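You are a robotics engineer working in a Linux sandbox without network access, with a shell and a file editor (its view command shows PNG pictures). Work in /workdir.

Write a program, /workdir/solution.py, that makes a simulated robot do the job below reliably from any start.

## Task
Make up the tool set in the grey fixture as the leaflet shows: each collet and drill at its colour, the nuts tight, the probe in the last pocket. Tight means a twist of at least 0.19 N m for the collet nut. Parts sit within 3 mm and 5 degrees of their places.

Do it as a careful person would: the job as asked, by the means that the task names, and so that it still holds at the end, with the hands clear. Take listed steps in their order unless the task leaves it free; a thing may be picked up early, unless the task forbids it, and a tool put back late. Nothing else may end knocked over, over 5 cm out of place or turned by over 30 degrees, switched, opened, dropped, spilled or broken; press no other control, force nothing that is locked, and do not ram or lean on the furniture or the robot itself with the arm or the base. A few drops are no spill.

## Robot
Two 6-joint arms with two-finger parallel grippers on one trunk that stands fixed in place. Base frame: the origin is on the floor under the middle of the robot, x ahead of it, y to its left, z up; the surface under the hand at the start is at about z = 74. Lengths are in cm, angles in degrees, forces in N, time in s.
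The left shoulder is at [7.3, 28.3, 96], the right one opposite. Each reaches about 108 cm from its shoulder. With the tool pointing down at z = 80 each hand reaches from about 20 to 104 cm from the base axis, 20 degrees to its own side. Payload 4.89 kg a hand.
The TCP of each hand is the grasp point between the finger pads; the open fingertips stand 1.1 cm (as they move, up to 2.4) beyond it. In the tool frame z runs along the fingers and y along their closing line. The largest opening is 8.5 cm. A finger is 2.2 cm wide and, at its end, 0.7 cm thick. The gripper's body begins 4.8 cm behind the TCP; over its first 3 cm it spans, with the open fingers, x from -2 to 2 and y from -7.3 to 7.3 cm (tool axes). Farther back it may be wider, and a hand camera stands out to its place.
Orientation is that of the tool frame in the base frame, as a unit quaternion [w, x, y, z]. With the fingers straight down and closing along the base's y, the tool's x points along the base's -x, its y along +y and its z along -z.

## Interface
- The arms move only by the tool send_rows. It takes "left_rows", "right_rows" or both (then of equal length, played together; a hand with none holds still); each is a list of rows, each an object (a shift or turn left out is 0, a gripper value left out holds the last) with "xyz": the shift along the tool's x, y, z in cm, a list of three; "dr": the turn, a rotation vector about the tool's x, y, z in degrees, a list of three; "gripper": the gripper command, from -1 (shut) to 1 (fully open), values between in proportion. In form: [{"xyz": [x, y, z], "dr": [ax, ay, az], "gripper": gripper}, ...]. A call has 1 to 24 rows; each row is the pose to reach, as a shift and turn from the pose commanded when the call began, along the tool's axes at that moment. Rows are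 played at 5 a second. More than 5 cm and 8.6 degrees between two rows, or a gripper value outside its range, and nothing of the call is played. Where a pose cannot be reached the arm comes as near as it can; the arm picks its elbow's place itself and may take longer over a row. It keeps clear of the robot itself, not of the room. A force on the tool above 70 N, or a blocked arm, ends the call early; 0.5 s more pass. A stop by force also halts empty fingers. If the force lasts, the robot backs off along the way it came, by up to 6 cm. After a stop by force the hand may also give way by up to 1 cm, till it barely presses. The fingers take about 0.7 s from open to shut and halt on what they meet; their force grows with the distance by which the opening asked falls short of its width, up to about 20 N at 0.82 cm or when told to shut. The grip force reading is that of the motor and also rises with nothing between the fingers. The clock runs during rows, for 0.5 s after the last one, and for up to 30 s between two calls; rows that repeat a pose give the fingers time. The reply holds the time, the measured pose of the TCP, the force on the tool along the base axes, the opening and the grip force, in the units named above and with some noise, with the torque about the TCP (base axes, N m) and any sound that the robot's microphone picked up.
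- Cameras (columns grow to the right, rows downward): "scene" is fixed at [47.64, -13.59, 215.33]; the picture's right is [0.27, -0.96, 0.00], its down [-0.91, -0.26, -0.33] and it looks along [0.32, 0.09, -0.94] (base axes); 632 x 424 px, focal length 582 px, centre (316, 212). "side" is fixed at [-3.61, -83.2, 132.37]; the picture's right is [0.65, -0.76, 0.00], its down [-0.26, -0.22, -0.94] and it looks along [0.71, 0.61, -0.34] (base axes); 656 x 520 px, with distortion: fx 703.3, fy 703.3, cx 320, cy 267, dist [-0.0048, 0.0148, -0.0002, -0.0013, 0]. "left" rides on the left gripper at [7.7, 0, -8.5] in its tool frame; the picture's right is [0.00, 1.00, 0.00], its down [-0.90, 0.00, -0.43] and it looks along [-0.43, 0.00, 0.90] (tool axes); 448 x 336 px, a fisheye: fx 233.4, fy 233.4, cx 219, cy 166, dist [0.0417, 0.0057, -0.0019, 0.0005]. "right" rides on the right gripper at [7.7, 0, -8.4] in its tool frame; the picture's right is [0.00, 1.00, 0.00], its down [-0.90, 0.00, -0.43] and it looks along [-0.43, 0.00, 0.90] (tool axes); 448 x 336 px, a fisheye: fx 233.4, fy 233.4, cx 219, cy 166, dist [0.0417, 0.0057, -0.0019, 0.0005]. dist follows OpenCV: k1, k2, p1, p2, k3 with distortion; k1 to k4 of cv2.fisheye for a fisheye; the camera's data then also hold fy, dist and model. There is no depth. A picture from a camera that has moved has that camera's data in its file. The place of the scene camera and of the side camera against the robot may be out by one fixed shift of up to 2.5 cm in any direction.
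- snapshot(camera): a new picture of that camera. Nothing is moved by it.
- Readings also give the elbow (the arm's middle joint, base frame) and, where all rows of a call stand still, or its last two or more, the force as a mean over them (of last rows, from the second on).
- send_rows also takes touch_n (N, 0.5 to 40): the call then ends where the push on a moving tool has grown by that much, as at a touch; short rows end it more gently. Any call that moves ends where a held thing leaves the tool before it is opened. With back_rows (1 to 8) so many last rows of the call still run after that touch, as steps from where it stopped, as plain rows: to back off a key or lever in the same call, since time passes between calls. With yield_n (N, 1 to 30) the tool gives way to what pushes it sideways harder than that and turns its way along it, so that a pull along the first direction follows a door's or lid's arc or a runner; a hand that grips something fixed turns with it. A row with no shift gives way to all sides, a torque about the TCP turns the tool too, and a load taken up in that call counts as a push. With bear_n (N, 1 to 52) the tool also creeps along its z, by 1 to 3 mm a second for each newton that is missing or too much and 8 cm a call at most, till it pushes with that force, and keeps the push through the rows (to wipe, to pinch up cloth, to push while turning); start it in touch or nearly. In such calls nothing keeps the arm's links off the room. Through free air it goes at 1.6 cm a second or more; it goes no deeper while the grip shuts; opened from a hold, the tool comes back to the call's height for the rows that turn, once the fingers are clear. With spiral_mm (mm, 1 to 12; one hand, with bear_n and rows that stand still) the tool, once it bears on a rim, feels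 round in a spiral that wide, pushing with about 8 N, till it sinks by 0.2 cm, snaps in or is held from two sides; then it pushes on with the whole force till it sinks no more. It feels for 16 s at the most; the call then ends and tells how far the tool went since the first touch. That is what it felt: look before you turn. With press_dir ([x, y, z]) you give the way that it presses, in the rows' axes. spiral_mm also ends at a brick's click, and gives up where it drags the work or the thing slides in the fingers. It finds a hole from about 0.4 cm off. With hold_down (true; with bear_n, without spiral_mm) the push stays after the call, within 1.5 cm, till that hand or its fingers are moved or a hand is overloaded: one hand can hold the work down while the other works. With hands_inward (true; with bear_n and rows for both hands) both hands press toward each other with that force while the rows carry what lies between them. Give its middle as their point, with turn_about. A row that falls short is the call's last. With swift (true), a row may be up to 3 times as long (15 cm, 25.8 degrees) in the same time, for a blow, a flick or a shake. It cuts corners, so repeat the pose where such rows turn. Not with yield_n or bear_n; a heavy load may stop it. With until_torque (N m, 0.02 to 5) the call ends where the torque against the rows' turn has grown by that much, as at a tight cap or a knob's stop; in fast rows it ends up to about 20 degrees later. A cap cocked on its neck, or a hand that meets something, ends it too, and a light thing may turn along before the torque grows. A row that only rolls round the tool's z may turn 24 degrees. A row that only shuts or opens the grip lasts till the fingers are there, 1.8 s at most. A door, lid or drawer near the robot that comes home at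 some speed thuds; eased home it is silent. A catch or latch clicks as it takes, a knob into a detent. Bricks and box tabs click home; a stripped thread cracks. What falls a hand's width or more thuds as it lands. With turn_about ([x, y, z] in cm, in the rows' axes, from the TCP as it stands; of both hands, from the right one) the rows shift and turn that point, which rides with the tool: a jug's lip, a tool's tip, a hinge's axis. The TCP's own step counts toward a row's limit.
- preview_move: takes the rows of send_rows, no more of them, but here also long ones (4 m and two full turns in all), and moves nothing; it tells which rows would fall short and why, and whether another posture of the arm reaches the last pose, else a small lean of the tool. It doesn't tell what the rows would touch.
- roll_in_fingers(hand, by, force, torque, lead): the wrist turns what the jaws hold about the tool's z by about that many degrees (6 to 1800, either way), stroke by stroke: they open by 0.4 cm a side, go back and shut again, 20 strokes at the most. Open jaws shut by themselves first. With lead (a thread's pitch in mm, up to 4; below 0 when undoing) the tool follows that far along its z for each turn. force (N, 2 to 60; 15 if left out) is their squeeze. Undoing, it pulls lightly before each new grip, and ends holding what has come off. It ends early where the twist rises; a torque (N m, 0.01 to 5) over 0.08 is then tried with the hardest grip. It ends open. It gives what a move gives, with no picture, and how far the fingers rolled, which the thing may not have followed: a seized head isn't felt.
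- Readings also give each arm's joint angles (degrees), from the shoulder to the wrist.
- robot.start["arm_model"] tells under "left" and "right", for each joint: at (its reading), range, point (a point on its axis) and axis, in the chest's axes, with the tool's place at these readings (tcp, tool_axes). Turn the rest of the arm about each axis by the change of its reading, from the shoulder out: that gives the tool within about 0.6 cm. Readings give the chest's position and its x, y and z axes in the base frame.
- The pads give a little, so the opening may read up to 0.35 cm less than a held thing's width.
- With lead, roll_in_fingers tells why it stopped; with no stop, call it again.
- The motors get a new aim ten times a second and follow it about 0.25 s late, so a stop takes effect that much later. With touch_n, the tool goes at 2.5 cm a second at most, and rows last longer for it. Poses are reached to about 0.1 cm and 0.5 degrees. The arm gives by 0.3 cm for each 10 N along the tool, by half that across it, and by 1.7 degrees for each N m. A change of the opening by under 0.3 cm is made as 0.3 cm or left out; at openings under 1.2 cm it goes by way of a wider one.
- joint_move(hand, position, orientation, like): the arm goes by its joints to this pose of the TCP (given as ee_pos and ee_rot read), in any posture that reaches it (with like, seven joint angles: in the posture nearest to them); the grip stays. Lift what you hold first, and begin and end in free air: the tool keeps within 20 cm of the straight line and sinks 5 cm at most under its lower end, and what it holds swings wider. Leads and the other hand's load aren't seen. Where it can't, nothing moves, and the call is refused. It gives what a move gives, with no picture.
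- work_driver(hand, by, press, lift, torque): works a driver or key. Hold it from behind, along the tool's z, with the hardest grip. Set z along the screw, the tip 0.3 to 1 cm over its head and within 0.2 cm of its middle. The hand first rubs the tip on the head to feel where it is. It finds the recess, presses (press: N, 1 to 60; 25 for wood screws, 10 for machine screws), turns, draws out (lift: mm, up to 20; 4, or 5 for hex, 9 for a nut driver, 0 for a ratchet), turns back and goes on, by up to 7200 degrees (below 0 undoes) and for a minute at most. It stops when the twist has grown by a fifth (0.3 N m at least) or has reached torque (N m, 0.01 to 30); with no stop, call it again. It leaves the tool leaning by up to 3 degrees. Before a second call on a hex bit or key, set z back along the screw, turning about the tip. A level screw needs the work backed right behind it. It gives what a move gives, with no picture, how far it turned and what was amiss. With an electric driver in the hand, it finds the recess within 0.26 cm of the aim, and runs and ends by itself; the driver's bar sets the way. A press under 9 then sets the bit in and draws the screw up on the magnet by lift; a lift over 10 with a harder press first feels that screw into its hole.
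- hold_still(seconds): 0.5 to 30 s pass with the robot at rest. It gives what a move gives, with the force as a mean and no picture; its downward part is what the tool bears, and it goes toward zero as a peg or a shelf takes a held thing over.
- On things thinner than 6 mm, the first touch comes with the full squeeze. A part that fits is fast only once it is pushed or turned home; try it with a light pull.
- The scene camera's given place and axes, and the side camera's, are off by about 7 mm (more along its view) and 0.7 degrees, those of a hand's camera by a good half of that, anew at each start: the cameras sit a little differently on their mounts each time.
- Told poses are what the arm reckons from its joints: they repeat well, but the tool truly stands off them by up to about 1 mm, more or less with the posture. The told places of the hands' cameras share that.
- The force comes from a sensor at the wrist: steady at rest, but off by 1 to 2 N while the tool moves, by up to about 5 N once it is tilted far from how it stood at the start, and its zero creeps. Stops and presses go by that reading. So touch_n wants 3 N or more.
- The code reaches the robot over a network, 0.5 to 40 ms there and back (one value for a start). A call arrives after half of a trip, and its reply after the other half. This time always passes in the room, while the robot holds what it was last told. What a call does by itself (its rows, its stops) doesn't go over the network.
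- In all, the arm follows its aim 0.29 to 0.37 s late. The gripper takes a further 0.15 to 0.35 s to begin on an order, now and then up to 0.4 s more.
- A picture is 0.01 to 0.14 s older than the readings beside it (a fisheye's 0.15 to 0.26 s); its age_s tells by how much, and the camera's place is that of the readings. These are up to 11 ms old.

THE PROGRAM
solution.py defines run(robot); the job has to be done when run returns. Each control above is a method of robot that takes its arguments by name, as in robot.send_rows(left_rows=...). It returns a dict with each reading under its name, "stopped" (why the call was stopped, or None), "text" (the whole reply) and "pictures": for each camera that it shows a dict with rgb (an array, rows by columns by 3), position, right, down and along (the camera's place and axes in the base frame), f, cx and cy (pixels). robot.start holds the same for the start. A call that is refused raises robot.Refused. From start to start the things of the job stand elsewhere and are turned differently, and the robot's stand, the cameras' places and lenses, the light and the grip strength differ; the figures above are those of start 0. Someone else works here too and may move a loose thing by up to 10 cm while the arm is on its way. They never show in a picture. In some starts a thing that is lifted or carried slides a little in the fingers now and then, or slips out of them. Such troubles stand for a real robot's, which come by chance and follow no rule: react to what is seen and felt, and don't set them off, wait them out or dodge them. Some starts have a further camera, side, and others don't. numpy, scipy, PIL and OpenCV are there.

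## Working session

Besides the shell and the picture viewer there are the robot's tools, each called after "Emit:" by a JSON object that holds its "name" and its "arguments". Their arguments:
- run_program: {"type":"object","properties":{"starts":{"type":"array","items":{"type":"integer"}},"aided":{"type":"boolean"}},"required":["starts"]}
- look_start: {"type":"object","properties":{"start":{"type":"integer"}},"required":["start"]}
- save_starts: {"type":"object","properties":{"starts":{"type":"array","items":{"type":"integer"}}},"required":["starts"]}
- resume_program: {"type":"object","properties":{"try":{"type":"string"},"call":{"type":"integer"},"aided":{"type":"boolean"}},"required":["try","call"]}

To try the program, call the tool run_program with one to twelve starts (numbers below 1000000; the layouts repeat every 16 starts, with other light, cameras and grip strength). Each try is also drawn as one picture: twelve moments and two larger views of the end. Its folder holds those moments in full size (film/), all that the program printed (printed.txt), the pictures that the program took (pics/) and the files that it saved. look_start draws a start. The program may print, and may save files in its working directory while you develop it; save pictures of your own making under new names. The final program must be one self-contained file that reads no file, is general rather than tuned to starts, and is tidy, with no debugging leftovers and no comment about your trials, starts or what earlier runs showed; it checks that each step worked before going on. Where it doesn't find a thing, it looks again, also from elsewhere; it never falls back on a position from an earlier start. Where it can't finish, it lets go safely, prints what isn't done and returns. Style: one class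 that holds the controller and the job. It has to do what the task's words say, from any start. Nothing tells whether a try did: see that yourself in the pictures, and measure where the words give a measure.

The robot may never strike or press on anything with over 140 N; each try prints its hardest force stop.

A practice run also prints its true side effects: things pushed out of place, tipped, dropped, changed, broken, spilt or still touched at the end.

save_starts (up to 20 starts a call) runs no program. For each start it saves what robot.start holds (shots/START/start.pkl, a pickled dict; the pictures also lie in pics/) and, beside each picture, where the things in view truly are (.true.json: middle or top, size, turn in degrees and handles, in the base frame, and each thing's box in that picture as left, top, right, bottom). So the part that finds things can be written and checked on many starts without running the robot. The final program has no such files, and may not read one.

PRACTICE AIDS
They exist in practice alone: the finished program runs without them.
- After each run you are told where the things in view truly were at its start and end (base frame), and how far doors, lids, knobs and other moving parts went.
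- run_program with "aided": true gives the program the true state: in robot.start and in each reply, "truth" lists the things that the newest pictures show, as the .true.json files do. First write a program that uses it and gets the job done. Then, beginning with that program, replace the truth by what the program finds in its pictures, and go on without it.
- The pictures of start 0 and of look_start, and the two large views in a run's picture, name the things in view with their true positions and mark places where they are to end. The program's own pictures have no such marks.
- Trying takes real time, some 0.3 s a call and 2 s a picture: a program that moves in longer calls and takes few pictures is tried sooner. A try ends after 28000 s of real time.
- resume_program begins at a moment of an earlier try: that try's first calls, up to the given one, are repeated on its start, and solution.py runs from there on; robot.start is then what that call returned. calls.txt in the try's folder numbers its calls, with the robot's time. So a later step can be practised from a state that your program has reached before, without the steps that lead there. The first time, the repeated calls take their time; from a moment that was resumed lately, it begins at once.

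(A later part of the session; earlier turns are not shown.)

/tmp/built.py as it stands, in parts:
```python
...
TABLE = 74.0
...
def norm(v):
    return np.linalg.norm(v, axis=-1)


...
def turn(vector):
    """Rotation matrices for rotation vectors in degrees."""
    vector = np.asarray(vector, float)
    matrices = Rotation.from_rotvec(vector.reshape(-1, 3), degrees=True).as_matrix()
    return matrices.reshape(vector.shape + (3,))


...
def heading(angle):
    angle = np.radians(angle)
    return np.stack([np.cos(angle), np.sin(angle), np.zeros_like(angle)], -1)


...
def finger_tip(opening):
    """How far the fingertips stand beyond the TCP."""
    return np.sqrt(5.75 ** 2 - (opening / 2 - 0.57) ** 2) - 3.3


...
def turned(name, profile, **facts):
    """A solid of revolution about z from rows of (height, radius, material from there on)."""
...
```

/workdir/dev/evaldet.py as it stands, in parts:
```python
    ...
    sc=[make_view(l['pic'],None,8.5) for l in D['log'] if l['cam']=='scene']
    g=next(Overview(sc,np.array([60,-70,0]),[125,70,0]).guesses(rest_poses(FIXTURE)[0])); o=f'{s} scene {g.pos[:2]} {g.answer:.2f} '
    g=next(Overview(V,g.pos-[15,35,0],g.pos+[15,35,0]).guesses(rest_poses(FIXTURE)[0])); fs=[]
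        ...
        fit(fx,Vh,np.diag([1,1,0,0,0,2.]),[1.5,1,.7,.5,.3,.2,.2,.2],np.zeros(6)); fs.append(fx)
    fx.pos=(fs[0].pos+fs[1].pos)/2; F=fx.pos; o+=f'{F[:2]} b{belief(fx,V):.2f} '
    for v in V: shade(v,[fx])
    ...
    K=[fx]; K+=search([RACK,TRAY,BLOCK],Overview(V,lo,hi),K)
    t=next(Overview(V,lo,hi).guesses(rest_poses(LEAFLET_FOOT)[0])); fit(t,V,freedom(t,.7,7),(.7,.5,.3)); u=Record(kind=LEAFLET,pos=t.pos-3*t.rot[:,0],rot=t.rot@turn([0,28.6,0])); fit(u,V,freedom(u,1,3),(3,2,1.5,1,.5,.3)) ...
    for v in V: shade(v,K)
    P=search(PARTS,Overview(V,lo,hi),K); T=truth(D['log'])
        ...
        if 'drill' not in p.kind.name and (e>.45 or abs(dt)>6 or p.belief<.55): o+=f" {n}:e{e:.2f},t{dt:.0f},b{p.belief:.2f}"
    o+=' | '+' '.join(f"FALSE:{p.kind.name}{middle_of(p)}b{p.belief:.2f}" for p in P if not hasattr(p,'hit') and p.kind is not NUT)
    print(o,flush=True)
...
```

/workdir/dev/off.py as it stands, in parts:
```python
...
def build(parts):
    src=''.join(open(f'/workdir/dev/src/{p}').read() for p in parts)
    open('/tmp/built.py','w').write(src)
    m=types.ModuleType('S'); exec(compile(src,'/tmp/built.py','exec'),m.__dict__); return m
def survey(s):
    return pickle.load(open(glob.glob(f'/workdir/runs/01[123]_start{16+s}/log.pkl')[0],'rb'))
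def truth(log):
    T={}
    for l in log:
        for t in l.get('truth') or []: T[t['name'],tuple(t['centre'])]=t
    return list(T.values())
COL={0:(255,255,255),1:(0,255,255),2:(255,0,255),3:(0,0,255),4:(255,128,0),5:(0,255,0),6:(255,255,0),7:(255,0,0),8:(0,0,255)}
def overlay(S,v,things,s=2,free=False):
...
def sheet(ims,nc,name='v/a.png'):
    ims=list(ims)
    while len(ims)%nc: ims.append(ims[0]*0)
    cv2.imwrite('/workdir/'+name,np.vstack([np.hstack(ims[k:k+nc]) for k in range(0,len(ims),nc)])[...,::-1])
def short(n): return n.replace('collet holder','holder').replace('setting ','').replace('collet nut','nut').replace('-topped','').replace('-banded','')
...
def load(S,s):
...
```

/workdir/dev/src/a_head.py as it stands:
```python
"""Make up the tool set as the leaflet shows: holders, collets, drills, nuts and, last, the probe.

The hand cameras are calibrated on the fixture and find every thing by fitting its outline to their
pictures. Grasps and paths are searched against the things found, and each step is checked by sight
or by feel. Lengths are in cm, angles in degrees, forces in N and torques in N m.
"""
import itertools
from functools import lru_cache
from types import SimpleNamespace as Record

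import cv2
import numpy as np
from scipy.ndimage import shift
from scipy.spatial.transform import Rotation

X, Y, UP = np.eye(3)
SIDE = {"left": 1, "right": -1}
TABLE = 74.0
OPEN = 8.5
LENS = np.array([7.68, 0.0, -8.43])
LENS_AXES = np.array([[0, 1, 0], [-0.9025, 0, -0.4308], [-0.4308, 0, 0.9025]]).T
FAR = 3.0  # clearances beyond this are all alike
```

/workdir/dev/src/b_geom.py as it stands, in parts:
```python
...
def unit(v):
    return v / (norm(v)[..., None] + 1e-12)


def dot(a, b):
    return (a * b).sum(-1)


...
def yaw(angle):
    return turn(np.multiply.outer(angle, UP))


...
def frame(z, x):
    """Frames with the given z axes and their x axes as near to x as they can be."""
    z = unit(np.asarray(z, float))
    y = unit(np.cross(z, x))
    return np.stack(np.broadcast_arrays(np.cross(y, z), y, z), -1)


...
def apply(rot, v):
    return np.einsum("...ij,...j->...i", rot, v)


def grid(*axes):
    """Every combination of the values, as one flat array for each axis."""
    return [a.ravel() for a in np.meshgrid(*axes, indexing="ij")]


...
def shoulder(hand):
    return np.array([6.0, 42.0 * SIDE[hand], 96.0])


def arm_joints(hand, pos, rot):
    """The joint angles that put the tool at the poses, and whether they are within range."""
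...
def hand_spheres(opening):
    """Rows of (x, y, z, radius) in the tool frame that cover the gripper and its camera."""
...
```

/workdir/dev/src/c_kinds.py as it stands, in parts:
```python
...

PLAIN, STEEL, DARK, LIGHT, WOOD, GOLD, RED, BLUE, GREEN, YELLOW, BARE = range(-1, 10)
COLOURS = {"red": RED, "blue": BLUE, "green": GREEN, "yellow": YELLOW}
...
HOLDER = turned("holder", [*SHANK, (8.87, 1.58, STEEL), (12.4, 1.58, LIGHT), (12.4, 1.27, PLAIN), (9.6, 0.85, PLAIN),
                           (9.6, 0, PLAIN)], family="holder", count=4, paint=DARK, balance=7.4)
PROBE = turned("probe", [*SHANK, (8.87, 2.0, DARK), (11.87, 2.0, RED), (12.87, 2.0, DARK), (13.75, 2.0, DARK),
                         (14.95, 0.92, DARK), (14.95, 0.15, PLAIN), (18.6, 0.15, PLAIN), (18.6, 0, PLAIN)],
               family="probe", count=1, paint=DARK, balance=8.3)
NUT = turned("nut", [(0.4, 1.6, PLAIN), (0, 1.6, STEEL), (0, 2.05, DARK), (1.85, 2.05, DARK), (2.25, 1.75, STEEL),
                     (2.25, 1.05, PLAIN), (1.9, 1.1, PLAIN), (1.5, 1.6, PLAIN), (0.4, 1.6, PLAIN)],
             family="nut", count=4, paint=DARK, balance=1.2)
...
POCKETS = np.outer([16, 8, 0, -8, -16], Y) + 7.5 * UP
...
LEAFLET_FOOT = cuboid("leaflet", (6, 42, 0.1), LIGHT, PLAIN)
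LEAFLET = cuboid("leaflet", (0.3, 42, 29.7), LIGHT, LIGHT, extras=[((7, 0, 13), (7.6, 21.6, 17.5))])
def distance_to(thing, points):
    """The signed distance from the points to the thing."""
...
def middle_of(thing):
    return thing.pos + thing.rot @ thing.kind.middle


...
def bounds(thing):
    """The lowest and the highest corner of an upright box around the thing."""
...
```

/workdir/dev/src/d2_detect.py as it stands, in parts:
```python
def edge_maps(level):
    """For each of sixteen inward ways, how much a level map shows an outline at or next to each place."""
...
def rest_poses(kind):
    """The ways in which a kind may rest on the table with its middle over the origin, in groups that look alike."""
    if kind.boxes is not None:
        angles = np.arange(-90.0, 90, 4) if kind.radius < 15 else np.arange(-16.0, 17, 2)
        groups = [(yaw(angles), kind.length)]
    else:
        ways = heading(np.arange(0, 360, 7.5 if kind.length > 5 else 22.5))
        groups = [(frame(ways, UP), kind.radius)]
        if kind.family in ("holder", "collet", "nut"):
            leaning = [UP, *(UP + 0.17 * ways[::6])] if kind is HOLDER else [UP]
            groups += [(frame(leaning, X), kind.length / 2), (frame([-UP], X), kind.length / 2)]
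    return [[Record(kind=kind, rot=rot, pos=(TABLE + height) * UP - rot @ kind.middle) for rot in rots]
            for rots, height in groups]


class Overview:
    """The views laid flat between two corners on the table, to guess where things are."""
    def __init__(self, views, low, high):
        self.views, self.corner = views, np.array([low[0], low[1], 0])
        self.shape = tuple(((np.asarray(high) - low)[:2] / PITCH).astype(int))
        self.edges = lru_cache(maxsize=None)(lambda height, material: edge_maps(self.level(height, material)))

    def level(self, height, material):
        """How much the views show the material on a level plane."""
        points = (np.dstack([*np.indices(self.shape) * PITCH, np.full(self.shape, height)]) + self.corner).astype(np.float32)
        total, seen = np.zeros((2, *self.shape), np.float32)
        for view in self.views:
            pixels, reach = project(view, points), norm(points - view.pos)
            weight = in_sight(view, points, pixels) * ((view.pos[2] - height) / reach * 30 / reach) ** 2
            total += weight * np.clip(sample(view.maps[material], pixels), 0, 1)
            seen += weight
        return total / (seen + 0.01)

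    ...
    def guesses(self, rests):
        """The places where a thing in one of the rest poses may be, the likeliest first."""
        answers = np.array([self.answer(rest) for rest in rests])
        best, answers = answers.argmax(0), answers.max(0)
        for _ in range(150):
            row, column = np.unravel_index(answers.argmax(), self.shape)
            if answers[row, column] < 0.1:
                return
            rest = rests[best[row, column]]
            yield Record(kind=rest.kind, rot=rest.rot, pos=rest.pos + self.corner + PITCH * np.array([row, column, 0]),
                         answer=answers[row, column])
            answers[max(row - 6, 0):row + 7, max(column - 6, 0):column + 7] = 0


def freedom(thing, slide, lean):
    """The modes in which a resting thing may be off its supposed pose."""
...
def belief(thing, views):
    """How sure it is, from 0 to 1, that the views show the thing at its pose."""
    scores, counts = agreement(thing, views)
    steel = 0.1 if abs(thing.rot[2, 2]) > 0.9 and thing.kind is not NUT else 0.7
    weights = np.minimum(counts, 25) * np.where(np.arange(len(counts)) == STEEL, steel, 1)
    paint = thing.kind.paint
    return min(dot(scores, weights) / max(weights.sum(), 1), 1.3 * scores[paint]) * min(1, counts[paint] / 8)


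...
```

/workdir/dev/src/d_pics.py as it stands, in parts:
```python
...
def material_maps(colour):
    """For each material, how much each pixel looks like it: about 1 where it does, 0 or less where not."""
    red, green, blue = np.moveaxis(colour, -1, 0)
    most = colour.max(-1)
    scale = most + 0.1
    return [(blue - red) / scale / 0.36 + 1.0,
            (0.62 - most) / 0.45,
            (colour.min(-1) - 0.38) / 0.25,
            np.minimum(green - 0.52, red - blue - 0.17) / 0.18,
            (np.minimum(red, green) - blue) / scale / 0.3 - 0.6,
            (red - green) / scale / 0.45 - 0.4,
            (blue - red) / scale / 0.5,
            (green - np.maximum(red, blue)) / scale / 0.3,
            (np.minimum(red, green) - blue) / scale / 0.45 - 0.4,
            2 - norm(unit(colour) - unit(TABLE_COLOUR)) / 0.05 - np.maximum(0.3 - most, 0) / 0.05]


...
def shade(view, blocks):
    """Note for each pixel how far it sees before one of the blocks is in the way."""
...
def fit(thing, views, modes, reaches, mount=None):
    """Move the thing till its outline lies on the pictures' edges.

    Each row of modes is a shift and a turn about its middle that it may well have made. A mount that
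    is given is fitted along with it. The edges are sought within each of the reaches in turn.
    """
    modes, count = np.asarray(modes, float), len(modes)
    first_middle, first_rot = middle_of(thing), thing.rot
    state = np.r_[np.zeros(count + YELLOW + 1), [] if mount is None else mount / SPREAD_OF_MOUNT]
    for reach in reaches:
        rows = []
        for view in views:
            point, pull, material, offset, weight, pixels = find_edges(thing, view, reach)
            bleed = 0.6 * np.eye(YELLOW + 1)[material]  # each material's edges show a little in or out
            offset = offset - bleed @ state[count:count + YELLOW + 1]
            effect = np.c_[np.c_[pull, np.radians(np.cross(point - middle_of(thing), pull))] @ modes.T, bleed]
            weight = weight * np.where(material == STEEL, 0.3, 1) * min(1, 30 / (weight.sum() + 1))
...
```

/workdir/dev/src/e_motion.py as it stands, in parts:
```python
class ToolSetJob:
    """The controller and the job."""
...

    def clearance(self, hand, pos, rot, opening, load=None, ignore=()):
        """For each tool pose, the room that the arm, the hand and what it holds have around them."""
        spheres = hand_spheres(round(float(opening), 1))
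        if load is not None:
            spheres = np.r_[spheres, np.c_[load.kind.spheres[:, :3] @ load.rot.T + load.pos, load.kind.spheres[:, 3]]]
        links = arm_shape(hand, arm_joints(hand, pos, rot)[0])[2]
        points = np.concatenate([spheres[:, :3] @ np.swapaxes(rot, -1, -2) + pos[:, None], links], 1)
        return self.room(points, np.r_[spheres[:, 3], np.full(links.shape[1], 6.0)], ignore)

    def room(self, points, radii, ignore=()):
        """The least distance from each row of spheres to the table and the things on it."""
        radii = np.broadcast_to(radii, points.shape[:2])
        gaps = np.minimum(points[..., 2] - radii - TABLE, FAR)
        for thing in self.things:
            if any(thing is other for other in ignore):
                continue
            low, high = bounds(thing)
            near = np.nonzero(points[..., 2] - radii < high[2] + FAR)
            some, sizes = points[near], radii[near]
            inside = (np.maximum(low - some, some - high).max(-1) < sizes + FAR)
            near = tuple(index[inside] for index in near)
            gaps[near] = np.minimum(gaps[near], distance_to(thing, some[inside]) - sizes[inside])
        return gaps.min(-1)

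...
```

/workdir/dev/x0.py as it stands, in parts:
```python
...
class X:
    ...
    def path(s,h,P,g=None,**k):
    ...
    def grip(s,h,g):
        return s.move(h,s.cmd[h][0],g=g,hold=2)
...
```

View /workdir/v/a.png

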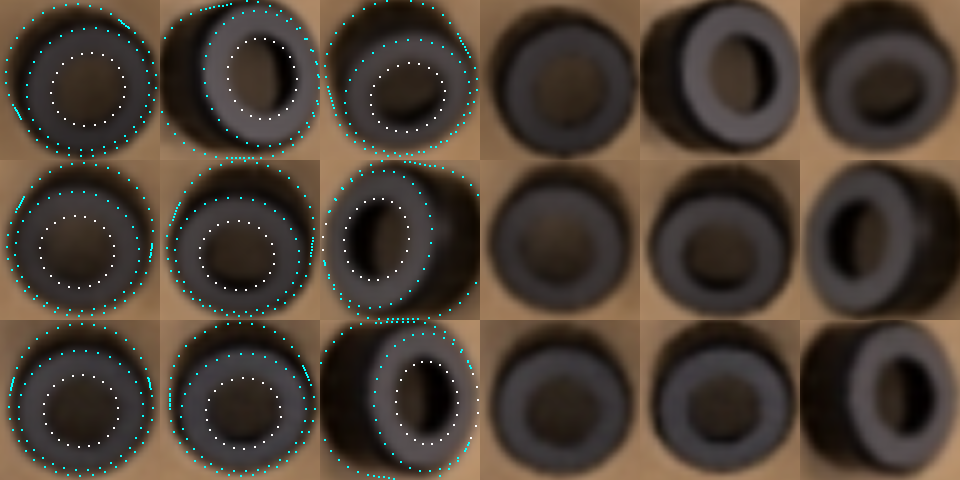

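```bash
cd /workdir; python3 - <<'EOF'
p='dev/src/c_kinds.py'; s=open(p).read()
s=s.replace("PLAIN, STEEL, DARK, LIGHT, WOOD, GOLD, RED, BLUE, GREEN, YELLOW, BARE = range(-1, 10)","PLAIN, STEEL, DARK, GREY, LIGHT, WOOD, GOLD, RED, BLUE, GREEN, YELLOW, BARE = range(-1, 11)")
s=s.replace("(0, 1.6, STEEL), (0, 2.05, DARK), (1.85, 2.05, DARK), (2.25, 1.75, STEEL)","(0, 1.6, GREY), (0, 2.05, DARK), (1.85, 2.05, DARK), (2.25, 1.75, GREY)")
open(p,'w').write(s)
p='dev/src/d_pics.py'; s=open(p).read()
s=s.replace('''    return [(blue - red) / scale / 0.36 + 1.0,
            (0.62 - most) / 0.45,
''','''    grey = (blue - red) / scale / 0.36 + 1.0
    return [grey,
            (0.62 - most) / 0.45,
            1.4 * grey - 0.3,
''')
s=s.replace("YELLOW + 1","BARE")
open(p,'w').write(s)
p='dev/src/d2_detect.py'; s=open(p).read()
s=s.replace("np.arange(-16.0, 17, 2)","np.arange(-30.0, 31, 2)")
s=s.replace('''edge_maps(self.level(height, material)))
''','''edge_maps(self.level(height, material)))
        self.bare = (self.level(TABLE, BARE) > 0.5).astype(np.uint8)
        outlines = cv2.findContours(cv2.erode(self.bare, np.ones((5, 5))), cv2.RETR_EXTERNAL, cv2.CHAIN_APPROX_SIMPLE)[0]
        hull = cv2.convexHull(max(outlines, key=cv2.contourArea)) if outlines else None
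        self.table = np.ones(self.shape) if hull is None else cv2.fillConvexPoly(np.zeros(self.shape), hull, 1)
''')
s=s.replace("best, answers = answers.argmax(0), answers.max(0)","best, answers = answers.argmax(0), answers.max(0) * self.table")
s=s.replace("steel = 0.1 if abs(thing.rot[2, 2]) > 0.9 and thing.kind is not NUT else 0.7","steel = 0.1 if abs(thing.rot[2, 2]) > 0.9 else 0.7")
s+='''

def find_leaflet(overview):
    """The leaflet, which leans back from its lower edge, or None."""
    found = []
    for foot in itertools.islice(overview.guesses(rest_poses(LEAFLET_FOOT)[0]), 4):
        leaflet = Record(kind=LEAFLET, pos=foot.pos - 3 * foot.rot[:, 0], rot=foot.rot @ turn([0, 28.6, 0]))
        fit(leaflet, overview.views, freedom(leaflet, 1, 3), (3, 2, 1.5, 1, 0.5, 0.3))
        found.append((belief(leaflet, overview.views), len(found), leaflet))
    return max(found)[2] if found and max(found)[0] > 0.6 else None
'''
open(p,'w').write(s)
p='dev/evaldet.py'; s=open(p).read()
a=s.index("    t=next(Overview(V,lo,hi)"); b=s.index("    for v in V: shade(v,K)")
s=s[:a]+"    u=find_leaflet(Overview(V,lo,hi)); u.belief=belief(u,V); K.append(u)\n"+s[b:]
s=s.replace("and p.kind is not NUT)","and p.kind is not NUT)+' nuts '+str([round(float(p.belief),2) for p in P if p.kind is NUT])")
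s=s.replace("o=f'{s} scene {g.pos[:2]} {g.answer:.2f} '","o=f'{s} '").replace("o+=f'{F[:2]} b{belief(fx,V):.2f} '","o+=f'{F[:2]} '")
open(p,'w').write(s)
p='dev/off.py'; s=open(p).read()
s=s.replace("COL={0:(255,255,255),1:(0,255,255),2:(255,0,255),3:(0,0,255),4:(255,128,0),5:(0,255,0),6:(255,255,0),7:(255,0,0),8:(0,0,255)}","COL={0:(255,255,255),1:(0,255,255),2:(255,255,0),3:(255,0,255),4:(0,0,255),5:(255,128,0),6:(0,255,0),7:(255,255,0),8:(255,0,0),9:(0,0,255)}")
open(p,'w').write(s)
EOF
export OMP_NUM_THREADS=1 OPENBLAS_NUM_THREADS=1; (python3 dev/evaldet.py "range(8)" > /tmp/o1 2>&1 & python3 dev/evaldet.py "range(8,16)" > /tmp/o2 2>&1; wait); cat /tmp/o1 /tmp/o2 | tail -20 | cut -c1-250
```

```text
5 [89.91  1.96] 43s .88 .68 .95 .61 .96 | yc:e0.41,t6,b0.51 n:e0.26,t6,b0.85 |  nuts [0.93, 0.91, 0.88, 0.85]
6 [89.97 -2.99] 37s .65 .77 .90 .57 .93 | gc:e0.25,t6,b0.87 yc:e0.23,t8,b0.70 |  nuts [0.89, 0.85, 0.83, 0.77]
7 [90.02 -0.05] 54s .70 .80 .67 .90 .95 | MISS:h[91.5, 17.7, 76.2] p:e0.41,t1,b0.45 |  nuts [0.96, 0.95, 0.94, 0.83]
Traceback (most recent call last):
  File "/workdir/dev/evaldet.py", line 17, in <module>
    u=find_leaflet(Overview(V,lo,hi)); u.belief=belief(u,V); K.append(u)
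                                                ~~~~~~^^^^^
  File "/tmp/built.py", line 584, in belief
    scores, counts = agreement(thing, views)
                     ~~~~~~~~~^^^^^^^^^^^^^^
  File "/tmp/built.py", line 477, in agreement
    _, _, material, values = edge_profiles(thing, view, np.array([-2.2, -1.2, 1.2, 2.2]))
                             ~~~~~~~~~~~~~^^^^^^^^^^^^^^^^^^^^^^^^^^^^^^^^^^^^^^^^^^^^^^^
  File "/tmp/built.py", line 408, in edge_profiles
    point, tangent, inward, material = contour(thing, view.pos)
                                       ~~~~~~~^^^^^^^^^^^^^^^^^
  File "/tmp/built.py", line 270, in contour
    edges, local = thing.kind.creases, (eye - thing.pos) @ thing.rot
                   ^^^^^^^^^^
AttributeError: 'NoneType' object has no attribute 'kind'
```

```bash
cd /workdir; python3 - <<'EOF'
p='dev/src/d2_detect.py'; s=open(p).read()
a=s.index("        outlines = cv2.findContours"); b=s.index("    def level(")
s=s[:a]+'''        open_ground = cv2.findNonZero(cv2.dilate(cv2.erode(self.bare, np.ones((13, 13))), np.ones((9, 9))))
        self.table = 1 if open_ground is None else cv2.fillConvexPoly(np.zeros(self.shape), cv2.convexHull(open_ground), 1)

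'''+s[b:]
open(p,'w').write(s)
EOF
export OMP_NUM_THREADS=1 OPENBLAS_NUM_THREADS=1; (python3 dev/evaldet.py "range(8)" > /tmp/o1 2>&1 & python3 dev/evaldet.py "range(8,16)" > /tmp/o2 2>&1; wait); cat /tmp/o1 /tmp/o2 | grep -v '^   \|^  File' | tail -20 | cut -c1-250
```

```text
0 [89.9  -3.04] 38s .73 .86 .96 .66 .98 | gc:e0.26,t7,b0.70 |  nuts [0.94, 0.93, 0.9, 0.89]
1 [95.03  1.98] 30s .85 .71 .94 .65 .98 | p:e0.50,t-2,b0.68 |  nuts [0.93, 0.9, 0.87, 0.86]
2 [90.04 -8.01] 45s .69 .98 .70 .55 .98 | |  nuts [0.93, 0.91, 0.91, 0.86]
3 [ 94.95 -27.99] 51s .84 .71 .91 .64 .97 | p:e0.29,t-1,b0.41 n:e0.15,t7,b0.74 |  nuts [0.96, 0.92, 0.86, 0.74]
4 [94.99  2.09] 40s .76 .85 .94 .60 .97 | |  nuts [0.94, 0.9, 0.89, 0.85]
5 [89.91  1.96] 45s .88 .68 .95 .61 .96 | yc:e0.41,t6,b0.51 n:e0.26,t6,b0.85 |  nuts [0.93, 0.91, 0.88, 0.85]
6 [89.97 -2.99] 49s .65 .77 .90 .57 .93 | gc:e0.25,t6,b0.87 yc:e0.23,t8,b0.70 |  nuts [0.89, 0.85, 0.83, 0.77]
7 [90.02 -8.05] 67s .79 .67 .66 .90 .96 | p:e0.41,t0,b0.50 |  nuts [0.96, 0.95, 0.94, 0.83]
8 [89.95 -2.99] 38s .71 .82 .96 .53 .93 | h:e0.16,t-0,b0.54 |  nuts [0.94, 0.91, 0.91, 0.89]
9 [90.11 -8.  ] 27s .71 .81 .97 .59 .97 | yc:e0.26,t2,b0.53 |  nuts [0.91, 0.89, 0.88, 0.87]
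10 [90.04 -3.06] 46s .75 .69 .78 .90 .93 | |  nuts [0.95, 0.94, 0.91, 0.91]
11 [89.93 -2.98] 54s .85 .86 .99 .61 .93 | |  nuts [0.92, 0.91, 0.89, 0.83]
12 [90.01 -3.01] 35s .87 .70 .97 .67 .99 | |  nuts [0.92, 0.88, 0.88, 0.88]
13 [90.02  7.03] 42s .74 .85 .93 .63 .96 | p:e0.48,t-3,b0.72 |  nuts [0.91, 0.91, 0.86, 0.86]
14 [ 90.   -13.02] 40s .82 .98 .64 .73 .97 | |  nuts [0.93, 0.91, 0.9, 0.87]
15 [95.05  7.01] 48s .84 .78 .90 .96 .98 | |  nuts [0.91, 0.9, 0.88, 0.84]
```

```bash
cd /workdir; cat > dev/src/d3_grips.py <<'EOF'


# ------------------------------------------------------------------------------------ grips

def grips(width, sites, depths, liked, merit=0.0):
    """Ways to hold a part where it is that wide, as its poses in the tool frame.

    The pads take it at one of the sites along its axis, at one of the depths beyond the TCP. The pitch is
    the angle between the fingers and the axis; below 0 the camera is on the side of the part's foot.
    """
    site, depth, pitch = grid(sites, depths, np.r_[-150:-19:5.0, 20:151:5.0])
    keep = (np.abs(pitch) < 60) | (pitch % 15 == 0)
    site, depth, pitch = site[keep], depth[keep], pitch[keep]
    rot = turn(np.outer(180 - pitch, Y))
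    merit = (merit - 0.01 * np.abs(np.abs(pitch) - abs(liked)) - 0.3 * (liked < 0) * (pitch > 0)
             - 0.1 * np.abs(site - sites[0]) - 0.3 * np.abs(depth - depths[0]))
    return Record(width=width, rot=rot, pos=np.outer(depth, UP) - site[:, None] * rot[:, :, 2], pitch=pitch, merit=merit)


@lru_cache(maxsize=None)
def grips_for(family, radius, firm=True):
    """The grips that hold a part firmly, or else those that will do to pull it out of a tight spot."""
    if not firm:
        head = grips(4.0, [10.2, 11.5, 12.8], [1.3], 90) if family == "probe" else grips(3.16, [10.4, 11.5], [1.3], 90)
        return [head, grips(2.95, [5.4], [1.4], 90, -0.1), grips(2.35, [3.4], [1.5], 90, -0.3)] * (family in ("holder", "probe"))
    return {"holder": [grips(4.6, [8.2, 7.6], [1.3, 0.7], 45)],
            "probe": [grips(4.6, [8.2, 7.6], [1.3, 0.7], 45), grips(4.0, [10.0], [1.2], 45, -0.3)],
            "collet": [grips(2.44, [2.8], [1.7, 2.0], 30)],
            "drill": [grips(2 * radius, [7.0], [1.2, 1.9, 2.35], -40)],
            "nut": [grips(4.15, [1.5], [1.5, 1.8], -35)]}[family]


def tool_poses(thing, held_pos, held_rot, roll):
    """Where the tool is when it holds the thing so, rolled by that much about the thing's axis."""
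    rot = thing.rot @ yaw(roll) @ np.swapaxes(held_rot, -1, -2)
    return thing.pos - apply(rot, held_pos), rot
EOF
cat > dev/src/f_plan.py <<'EOF'

    # ----------------------------------------------------------------------------- planning

    def access(self, hand, thing, pos, rot, width, rise, gaps=(1.1, 0.55)):
        """Rate tool poses on the thing: the open hand has to get there and the shut hand to rise from there.

        Returns for each pose a score, which is -inf if it won't do, the opening and the way out.
        """
        score, opening, way = np.full(len(pos), -np.inf), np.zeros(len(pos)), np.zeros((len(pos), 3))
        joints, fine = arm_joints(hand, pos, rot)
        raised, also = arm_joints(hand, pos + rise * UP, rot)
        ease = 0.02 * np.minimum(np.minimum(joints[:, 2], raised[:, 2]) - 35, 0)
        able = np.flatnonzero(fine & also & (rot[:, 2, 2] < -0.1) & (np.abs(joints - raised).max(1) < 60))
        spheres = hand_spheres(round(width + 0.3, 1))
        points = spheres[:, :3] @ np.swapaxes(rot[able], -1, -2) + pos[able, None]
        able = able[(distance_to(thing, points) - spheres[:, 3]).min(-1) > -0.08]
        shut = np.full(len(pos), FAR)
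        for height in (0, rise / 3, rise):
            shut[able] = np.minimum(shut[able], self.clearance(hand, pos[able] + height * UP, rot[able], width, ignore=[thing]))
            able = able[shut[able] > 0.2]
        upward = unit(UP - rot[:, 2, 1, None] * rot[:, :, 1])
        for gap, out in itertools.product(gaps, (-rot[:, :, 2], upward)):
            wide, room = min(width + 2 * gap, OPEN), np.full(len(pos), -FAR)
            left = able[arm_joints(hand, pos[able] + STAND_OFF * out[able], rot[able])[1]]
            room[left] = FAR
            for back in (0, 1.2, 2.5, 4, STAND_OFF):
                room[left] = np.minimum(room[left], self.clearance(hand, pos[left] + back * out[left], rot[left], wide, also=[thing]))
                left = left[room[left] > 0.2]
            rating = ease + np.minimum(shut, 0.5) + np.minimum(room, 0.8) + 0.1 * gap - 0.02 * (out is upward)
            left = left[rating[left] > score[left]]
            score[left], opening[left], way[left] = rating[left], wide, out[left]
        return score, opening, way

    def holds(self, hand, thing, grip, rise, among=None):
        """For each way of the grip, the best tool pose on the thing with its score, opening and way out."""
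        count, rolls = len(grip.pos), np.arange(0, 360, 7.5)
        index, roll = grid(np.arange(count), rolls)
        pos, rot = tool_poses(thing, grip.pos[index], grip.rot[index], roll)
        if among is not None:
            pos[~among[index]] = 0
        score, opening, way = self.access(hand, thing, pos, rot, grip.width, rise)
        if abs(thing.rot[2, 2]) < 0.7:
            score -= 0.8 * np.abs(rot[:, 2, 1])
        else:
            score += 0.15 * dot(unit(rot[:, :, 2] * [1, 1, 0]), unit(thing.pos - shoulder(hand)))
        best = score.reshape(count, -1).argmax(1) + len(rolls) * np.arange(count)
        return Record(score=score[best], pos=pos[best], rot=rot[best], opening=opening[best], way=way[best])
EOF
python3 - <<'EOF'
p='/workdir/dev/src/e_motion.py'; s=open(p).read()
s=s.replace("def clearance(self, hand, pos, rot, opening, load=None, ignore=()):","def clearance(self, hand, pos, rot, opening, load=None, ignore=(), also=()):")
s=s.replace("np.full(links.shape[1], 6.0)], ignore)","np.full(links.shape[1], 6.0)], ignore, also)")
s=s.replace("def room(self, points, radii, ignore=()):","def room(self, points, radii, ignore=(), also=()):")
s=s.replace("gaps = np.minimum(points[..., 2] - radii - TABLE, FAR)","gaps = np.minimum(points[..., 2] - radii - TABLE + 0.1, FAR)")
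s=s.replace('''        for thing in self.things:
            if any(thing is other for other in ignore):
                continue
            low, high = bounds(thing)
            near = np.nonzero(points[..., 2] - radii < high[2] + FAR)
            some, sizes = points[near], radii[near]
            inside = (np.maximum(low - some, some - high).max(-1) < sizes + FAR)
            near = tuple(index[inside] for index in near)
            gaps[near] = np.minimum(gaps[near], distance_to(thing, some[inside]) - sizes[inside])
        return gaps.min(-1)''','''        lows, highs = (points - radii[..., None]).min(0, initial=1e3), (points + radii[..., None]).max(0, initial=-1e3)
        for thing in without(self.things, [*ignore, *also]) + list(also):
            low, high = bounds(thing)
            near = np.flatnonzero((np.maximum(low - highs, lows - high) < FAR).all(-1))
            if len(near):
                gaps[:, near] = np.minimum(gaps[:, near], distance_to(thing, points[:, near]) - radii[:, near])
        return gaps.min(-1)''')
open(p,'w').write(s)
p='/workdir/dev/src/b_geom.py'; s=open(p).read()
s=s.replace('''def grid(*axes):''','''def without(things, others):
    return [thing for thing in things if not any(thing is other for other in others)]


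def grid(*axes):''')
open(p,'w').write(s)
p='/workdir/dev/src/a_head.py'; s=open(p).read()
s=s.replace("FAR = 3.0","STAND_OFF = 6.0  # from where the hand goes straight in to a grip\nFAR = 3.0")
open(p,'w').write(s)
EOF
cat >> dev/off.py <<'EOF'
ALL=['a_head.py','b_geom.py','c_kinds.py','d_pics.py','d2_detect.py','d3_grips.py','e_motion.py','f_plan.py']
def world(S,s):
    kinds={k.name:k for k in [S.FIXTURE,S.RACK,S.TRAY,S.BLOCK,S.LEAFLET,*S.PARTS]}
    W=[S.Record(kind=kinds[n],pos=p,rot=R) for n,p,R in pickle.load(open(f'/workdir/dev/world{s}.pkl','rb')) if 'drill' not in n or 'block' in n]
    for t in truth(survey(s)['log']):
        if 'drill' in t['name']: W.append(S.Record(kind=kinds[short(t['name'])],pos=np.array([*t['centre'][:2],74.6]),rot=np.eye(3)))
    class R: start={f'{h}_ee_{k}':v for h in S.SIDE for k,v in (('pos',[52,68*S.SIDE[h],110]),('rot',[0,0,1,0]))}
    J=S.ToolSetJob(R); J.things=W; J.fixture=W[0]
    return J
EOF
cat > /tmp/t5.py <<'EOF'
import sys; sys.path.insert(0,'/workdir/dev')
from off import *
S=build(ALL); globals().update(vars(S))
for s in eval(sys.argv[1]):
    J=world(S,s); F=J.fixture; t0=time.time(); o=''
    for t in J.things:
        if t.kind not in (HOLDER,PROBE) if False else not (t.kind is HOLDER or t.kind is PROBE): continue
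        pk=POCKETS[4 if t.kind is PROBE else 1 if t.pos[1]>F.pos[1] else 3]
        goal=Record(kind=t.kind,pos=F.pos+pk-5.8*UP,rot=np.eye(3))
        best=(-9,);anyf=-9;loose=[]
        for hand in SIDE:
            for g in grips_for(t.kind.family,t.kind.radius):
                a=J.holds(hand,t,g,3); anyf=max(anyf,a.score.max())
                if a.score.max()>-9:
                    b=J.holds(hand,goal,g,8,np.isfinite(a.score)); sc=a.score+b.score+g.merit; i=sc.argmax()
                    if sc[i]>best[0]: best=(sc[i],hand[0],g.pitch[i],g.width)
        if anyf<0.7:
            loose=[max(J.holds(h,t,g,1.5).score.max() for h in SIDE).round(1).item() for g in grips_for(t.kind.family,t.kind.radius,False)]
        o+=f" | {t.kind.name[0]}{middle_of(t)[:2].round(0).astype(int).tolist()} "+(f"D{best[0]:.1f}{best[1]}{best[2]:.0f}" if len(best)>1 else f"R{anyf:.1f}" if anyf>-9 else 'X')+(f"{loose}" if loose else '')
    print(s,f'{time.time()-t0:.0f}s',o,flush=True)
EOF
export OMP_NUM_THREADS=1 OPENBLAS_NUM_THREADS=1; (python3 /tmp/t5.py "range(8)" > /tmp/o1 2>&1 & python3 /tmp/t5.py "range(8,16)" > /tmp/o2 2>&1; wait); cat /tmp/o1 /tmp/o2 | grep -v '^   ' | tail -20 | cut -c1-250
```

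```text
0 3s  | h[106, 30] X[-inf, -0.1, 0.3] | h[87, 41] D2.8l-60 | p[104, -37] D2.9r45 | h[94, 24] X[-inf, 1.0, 1.4] | h[88, -27] X[-inf, -inf, -inf]
1 3s  | h[81, 45] D2.1l-60 | h[83, -42] D1.7r-60 | p[102, -40] R1.4 | h[75, 26] D2.7l-45 | h[96, 28] X[-inf, -inf, -inf]
2 5s  | h[78, -52] D2.3r-60 | p[97, -41] R0.6[-inf, 1.0, 1.3] | h[84, 35] D3.0l-45 | h[63, 23] D3.0l-45 | h[91, 17] X[-inf, -inf, 0.4]
3 4s  | h[103, -19] X[-inf, -inf, -inf] | h[83, 19] R1.4 | h[74, -2] D2.9r-45 | h[77, -49] X[-inf, -inf, -inf] | p[84, -54] X[-inf, -inf, -inf]
4 4s  | h[83, -42] R1.4 | h[101, 21] X[0.4, -inf, -inf] | h[87, 51] D2.7l-60 | p[96, -24] X[-inf, 0.4, 1.3] | h[85, 39] D3.1l-45
5 5s  | p[104, -33] D3.0r-45 | h[76, -45] D3.0r45 | h[69, 45] D3.0l-45 | h[85, 43] R0.6[-inf, 1.0, 1.4] | h[65, 29] D2.9r-50
6 3s  | h[71, -45] R1.4 | h[102, 39] R1.4 | h[69, 41] D3.0l-45 | h[82, 38] D2.6l-60 | p[95, -28] R1.2
7 2s  | h[100, -38] D2.6r-60 | h[95, 32] R1.4 | h[91, 18] X[0.3, -inf, -inf] | h[71, 18] X[0.3, -inf, -inf] | p[91, -32] X[-inf, -inf, 0.8]
8 4s  | h[98, -34] R1.3 | h[100, 26] R1.2 | p[80, -33] D2.3r-20 | h[65, 31] R1.2 | h[77, 34] D3.0l-45
9 3s  | h[99, -36] R1.4 | p[91, -50] R1.4 | h[72, 37] D2.9l-50 | h[102, 26] X[-inf, -inf, -inf] | h[68, 16] D3.0r-45
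10 6s  | h[88, 37] D3.0l-45 | h[80, -45] R1.2 | p[102, -37] D3.0r-45 | h[63, 21] D3.0r-45 | h[89, 21] X[-inf, -inf, -inf]
11 6s  | h[99, 38] R1.4 | h[85, 40] D3.0l-45 | h[81, -45] D2.9r55 | h[67, 31] D3.0r45 | p[91, -27] X[-inf, 0.6, 1.4]
12 3s  | h[102, 31] R1.3 | h[84, 40] R1.4 | h[68, -44] D3.0r45 | h[65, 27] D3.0r45 | p[90, -28] X[-inf, -inf, 1.4]
13 3s  | h[97, 45] D3.0l-45 | p[100, -28] R1.4 | h[83, -38] D3.0r45 | h[102, 24] X[0.4, 0.3, -inf] | h[67, 39] X[-inf, 0.8, 1.4]
14 3s  | h[100, 15] D2.6l-60 | h[75, 33] D2.9l-50 | p[103, -47] D2.9r45 | h[82, -55] D1.3r75 | h[67, 22] X[1.1, -inf, 1.4]
15 5s  | p[104, -25] R0.5[0.7, -inf, 1.2] | h[85, 51] R1.4 | h[68, 35] D3.0l-45 | h[78, 49] D3.1l-45 | h[74, -21] X[1.4, -inf, -inf]
```

```bash
cd /workdir; cat >> dev/off.py <<'EOF'
def plan_view(S,things,c,half=13,px=260,extra=None):
    k=px/(2*half); r,q=np.indices((px,px)); P=np.dstack([c[0]+half-r/k,c[1]+half-q/k,np.zeros((px,px))])
    im=np.full((px,px,3),235,'u1')
    for z in (74.5,75.2,76.2,77,79,81):
        P[...,2]=z
        for t in things:
            m=S.distance_to(t,P)<0; g=int(200-(z-74)*14)
            im[m]=(g,g,255) if t.kind is S.RACK else (g,g,g) if t.kind.boxes is not None else (255,g-40,g-60) if t.kind is S.PROBE else (g-40,180,g-40)
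    if extra is not None:
        for x,y,z,rad in extra:
            if z<83: cv2.circle(im,(int((c[1]+half-y)*k),int((c[0]+half-x)*k)),max(1,int(rad*k)),(0,0,0),1)
    im[:2]=0; im[:,:2]=0
    return im
EOF
cat > /tmp/t6.py <<'EOF'
import sys; sys.path.insert(0,'/workdir/dev')
from off import *
S=build(ALL); globals().update(vars(S))
L=[(0,106,30),(0,94,24),(0,88,-27),(1,96,28),(2,91,17),(3,103,-19),(3,79,-51),(4,101,21),(4,96,-24),(7,91,18),(7,71,18),(7,91,-32),(9,102,26),(10,89,21),(11,91,-27),(12,90,-28),(13,102,24),(13,67,39),(14,67,22),(15,74,-21)]
ims=[]
for s,x,y in L:
    J=world(S,s); im=plan_view(S,J.things,(x,y)); cv2.putText(im,f'{s}: {x},{y}',(4,16),0,.5,(0,0,0),1); ims.append(im)
sheet(ims,5)
EOF
python3 /tmp/t6.py
```

```text
(no output)
```

View /workdir/v/a.png

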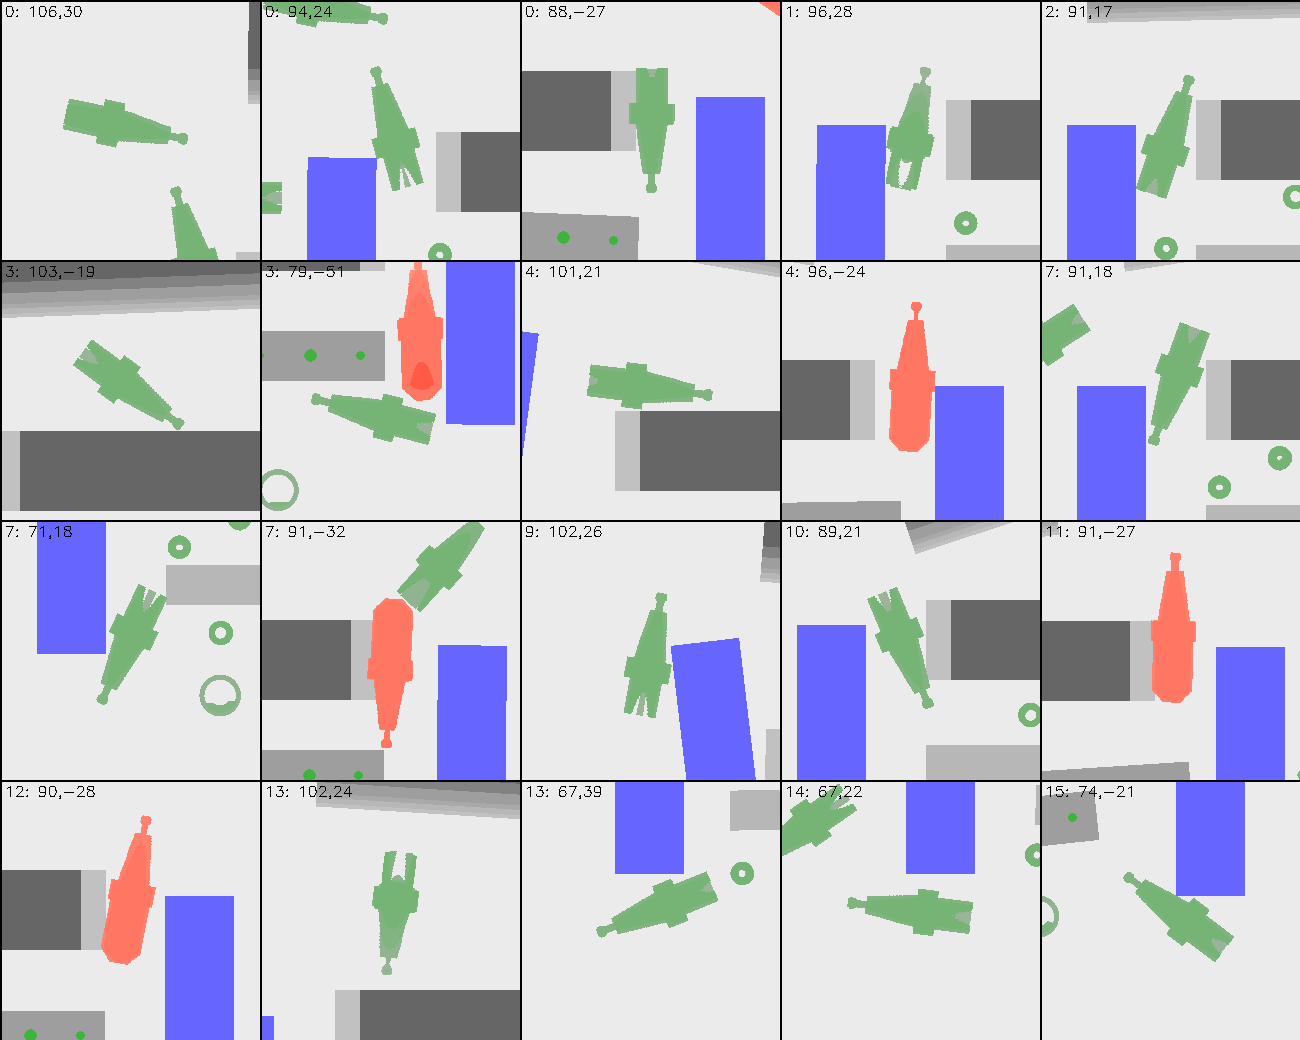

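```bash
cd /workdir; cat > /tmp/t5.py <<'EOF'
import sys; sys.path.insert(0,'/workdir/dev')
from off import *
S=build(ALL); globals().update(vars(S))
L=[(0,106,30),(0,94,24),(0,88,-27),(1,96,28),(2,91,17),(2,97,-41),(3,103,-19),(3,77,-49),(3,84,-54),(4,101,21),(4,96,-24),(5,85,43),(7,91,18),(7,71,18),(7,91,-32),(9,102,26),(10,89,21),(11,91,-27),(12,90,-28),(13,102,24),(13,67,39),(14,67,22),(15,74,-21),(15,104,-25)]
def f(x): return ' -- ' if x<-5 else f'{x:4.1f}'
print('                 flange(0,skew) head      taper5.4  taper3.4  taper1.8  stud      face')
for s,x,y in L[int(sys.argv[1])::2]:
    J=world(S,s); t=min(J.things,key=lambda t:norm(middle_of(t)[:2]-[x,y])); o=f'{s:2} {t.kind.name[0]} {x:3} {y:3}:    '
    head=grips(4.0, [10.2, 11.5, 12.8], [1.3], 90) if t.kind is PROBE else grips(3.16, [10.4, 11.5,12.2], [1.3,1.8], 90)
    for g,site in [(grips(4.6,[8.2,7.6,7.0,8.8],[1.3,1.7],45),7.9),(head,11),(grips(2.95,[5.4],[1.4,1.9],90),5.4),(grips(2.35,[3.4],[1.5,2],90),3.4),(grips(2.0,[1.8],[1.7],90),1.8),(grips(1.1,[0.3],[1.8],90),.4)]:
        r=[]
        for sk in (0,12,-12,24,-24):
            c=t.pos+site*t.rot[:,2]; Rz=yaw(float(sk)); v=Record(kind=t.kind,rot=Rz@t.rot,pos=c+Rz@(t.pos-c))
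            if sk and J.room((t.kind.spheres[:,:3]@v.rot.T+v.pos+.3*UP)[None],0,[t])[0]<-.1: r.append(-9); continue
            b=-9
            for h in SIDE:
                i,roll=grid(np.arange(len(g.pos)),np.arange(0,360,5.)); pos,rot=tool_poses(v,g.pos[i],g.rot[i],roll)
                b=max(b,J.access(h,t,pos,rot,g.width+abs(sk)*.05,1.5,gaps=(1.0,.6,.35))[0].max())
            r.append(b)
        o+=f(r[0])+f(max(r[1:]))+'  '
    if t.kind is HOLDER:
        b=-9
        for h in SIDE:
            roll,fl=grid(np.arange(0,360,5.),[1,-1]); z=-(t.rot@heading(roll).T).T; yy=fl[:,None]*t.rot[:,2]; rot=np.stack([np.cross(yy,z),yy,z],-1)
            pos=t.pos+7.87*t.rot[:,2]-z*(1.66+finger_tip(2.))
            t2=Record(kind=turned('x',[(0,0,0),(0,.5,0),(6.87,1.3,0),(12.4,1.3,0),(12.4,0,0)]),pos=t.pos,rot=t.rot); keep=J.things; J.things=without(keep,[t])
            b=max(b,J.access(h,t2,pos,rot,2.0,1.5,gaps=(.6,))[0].max()); J.things=keep
        o+=f(b)
    print(o,flush=True)
EOF
export OMP_NUM_THREADS=1 OPENBLAS_NUM_THREADS=1; (python3 /tmp/t5.py 0 > /tmp/o1 2>&1 & python3 /tmp/t5.py 1 > /tmp/o2 2>&1; wait); head -1 /tmp/o1; cat /tmp/o1 /tmp/o2 | grep -v flange | sort -n | cut -c1-250
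```

```text
                 flange(0,skew) head      taper5.4  taper3.4  taper1.8  stud      face
 0 h  88 -27:     --  --    1.1 0.7   --  --    0.7 0.7   1.2 1.1   1.4 1.4   1.0
 0 h  94  24:     --  --    --  --    1.1 0.9   1.4 1.4   1.4 1.4   1.4 1.4   1.0
 0 h 106  30:     0.4 1.0   0.4 0.4   0.9 0.8   1.1 1.1   1.0 0.9   1.2 1.1   1.0
 1 h  96  28:     --  --    --  --    --  --    --  --    --  --    --  --    -- 
 2 h  91  17:     --  --    --  --    --  --    0.8 0.6   1.1 0.9   1.2 --    1.0
 2 p  97 -41:     1.1 1.4   0.3 0.2   1.1 1.2   1.4 1.4   1.4 1.4   1.4 1.4  
 3 h  77 -49:     0.7 0.9   --  --    0.9 0.9   0.9 0.7   --  --    0.7 --    1.0
 3 h 103 -19:     --  --    --  --    --  --    --  --    --  --    --  --    -- 
 3 p  84 -54:     --  --    --  --    --  --    0.7 --    --  --    --  --   
 4 h 101  21:     --  --    1.2 1.2   --  --    --  --    --  --    --  --    -- 
 4 p  96 -24:     --  --    --  --    0.7 --    1.4 1.2   1.3 --    1.4 --   
 5 h  85  43:     1.3 1.4   1.0 0.7   1.4 1.2   1.4 1.4   1.4 1.4   1.4 1.4   1.0
 7 h  71  18:     --  --    0.7 --    --  --    0.8 --    1.4 1.1   1.4 1.4   1.0
 7 h  91  18:     0.9 1.1   1.0 1.0   --  --    --  --    --  --    --  --    0.7
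 7 p  91 -32:     --  --    --  --    --  --    0.9 --    1.2 --    --  --   
 9 h 102  26:     --  --    1.1 0.9   --  --    --  --    --  --    0.9 0.5   -- 
10 h  89  21:     --  --    0.5 0.9   --  --    --  --    0.9 --    1.4 --    1.0
11 p  91 -27:     0.6 1.0   --  --    1.0 --    1.4 1.4   1.4 1.4   1.4 --   
12 p  90 -28:     --  0.8   --  --    0.8 0.8   1.4 1.4   1.4 --    1.4 --   
13 h  67  39:     --  --    1.1 1.4   1.2 0.9   1.4 1.4   1.4 1.4   1.4 1.4   1.0
13 h 102  24:     --  1.4   1.1 1.4   0.8 --    1.0 1.4   --  --    --  --    -- 
14 h  67  22:     0.9 1.1   1.3 1.4   1.0 0.9   1.4 1.4   1.4 1.4   1.4 1.4   1.0
15 h  74 -21:     --  --    1.4 1.4   --  --    0.9 --    1.4 1.2   1.4 1.4   1.0
15 p 104 -25:     0.5 1.3   0.9 1.1   0.9 1.2   1.4 1.4   1.4 1.4   1.4 1.4  
```

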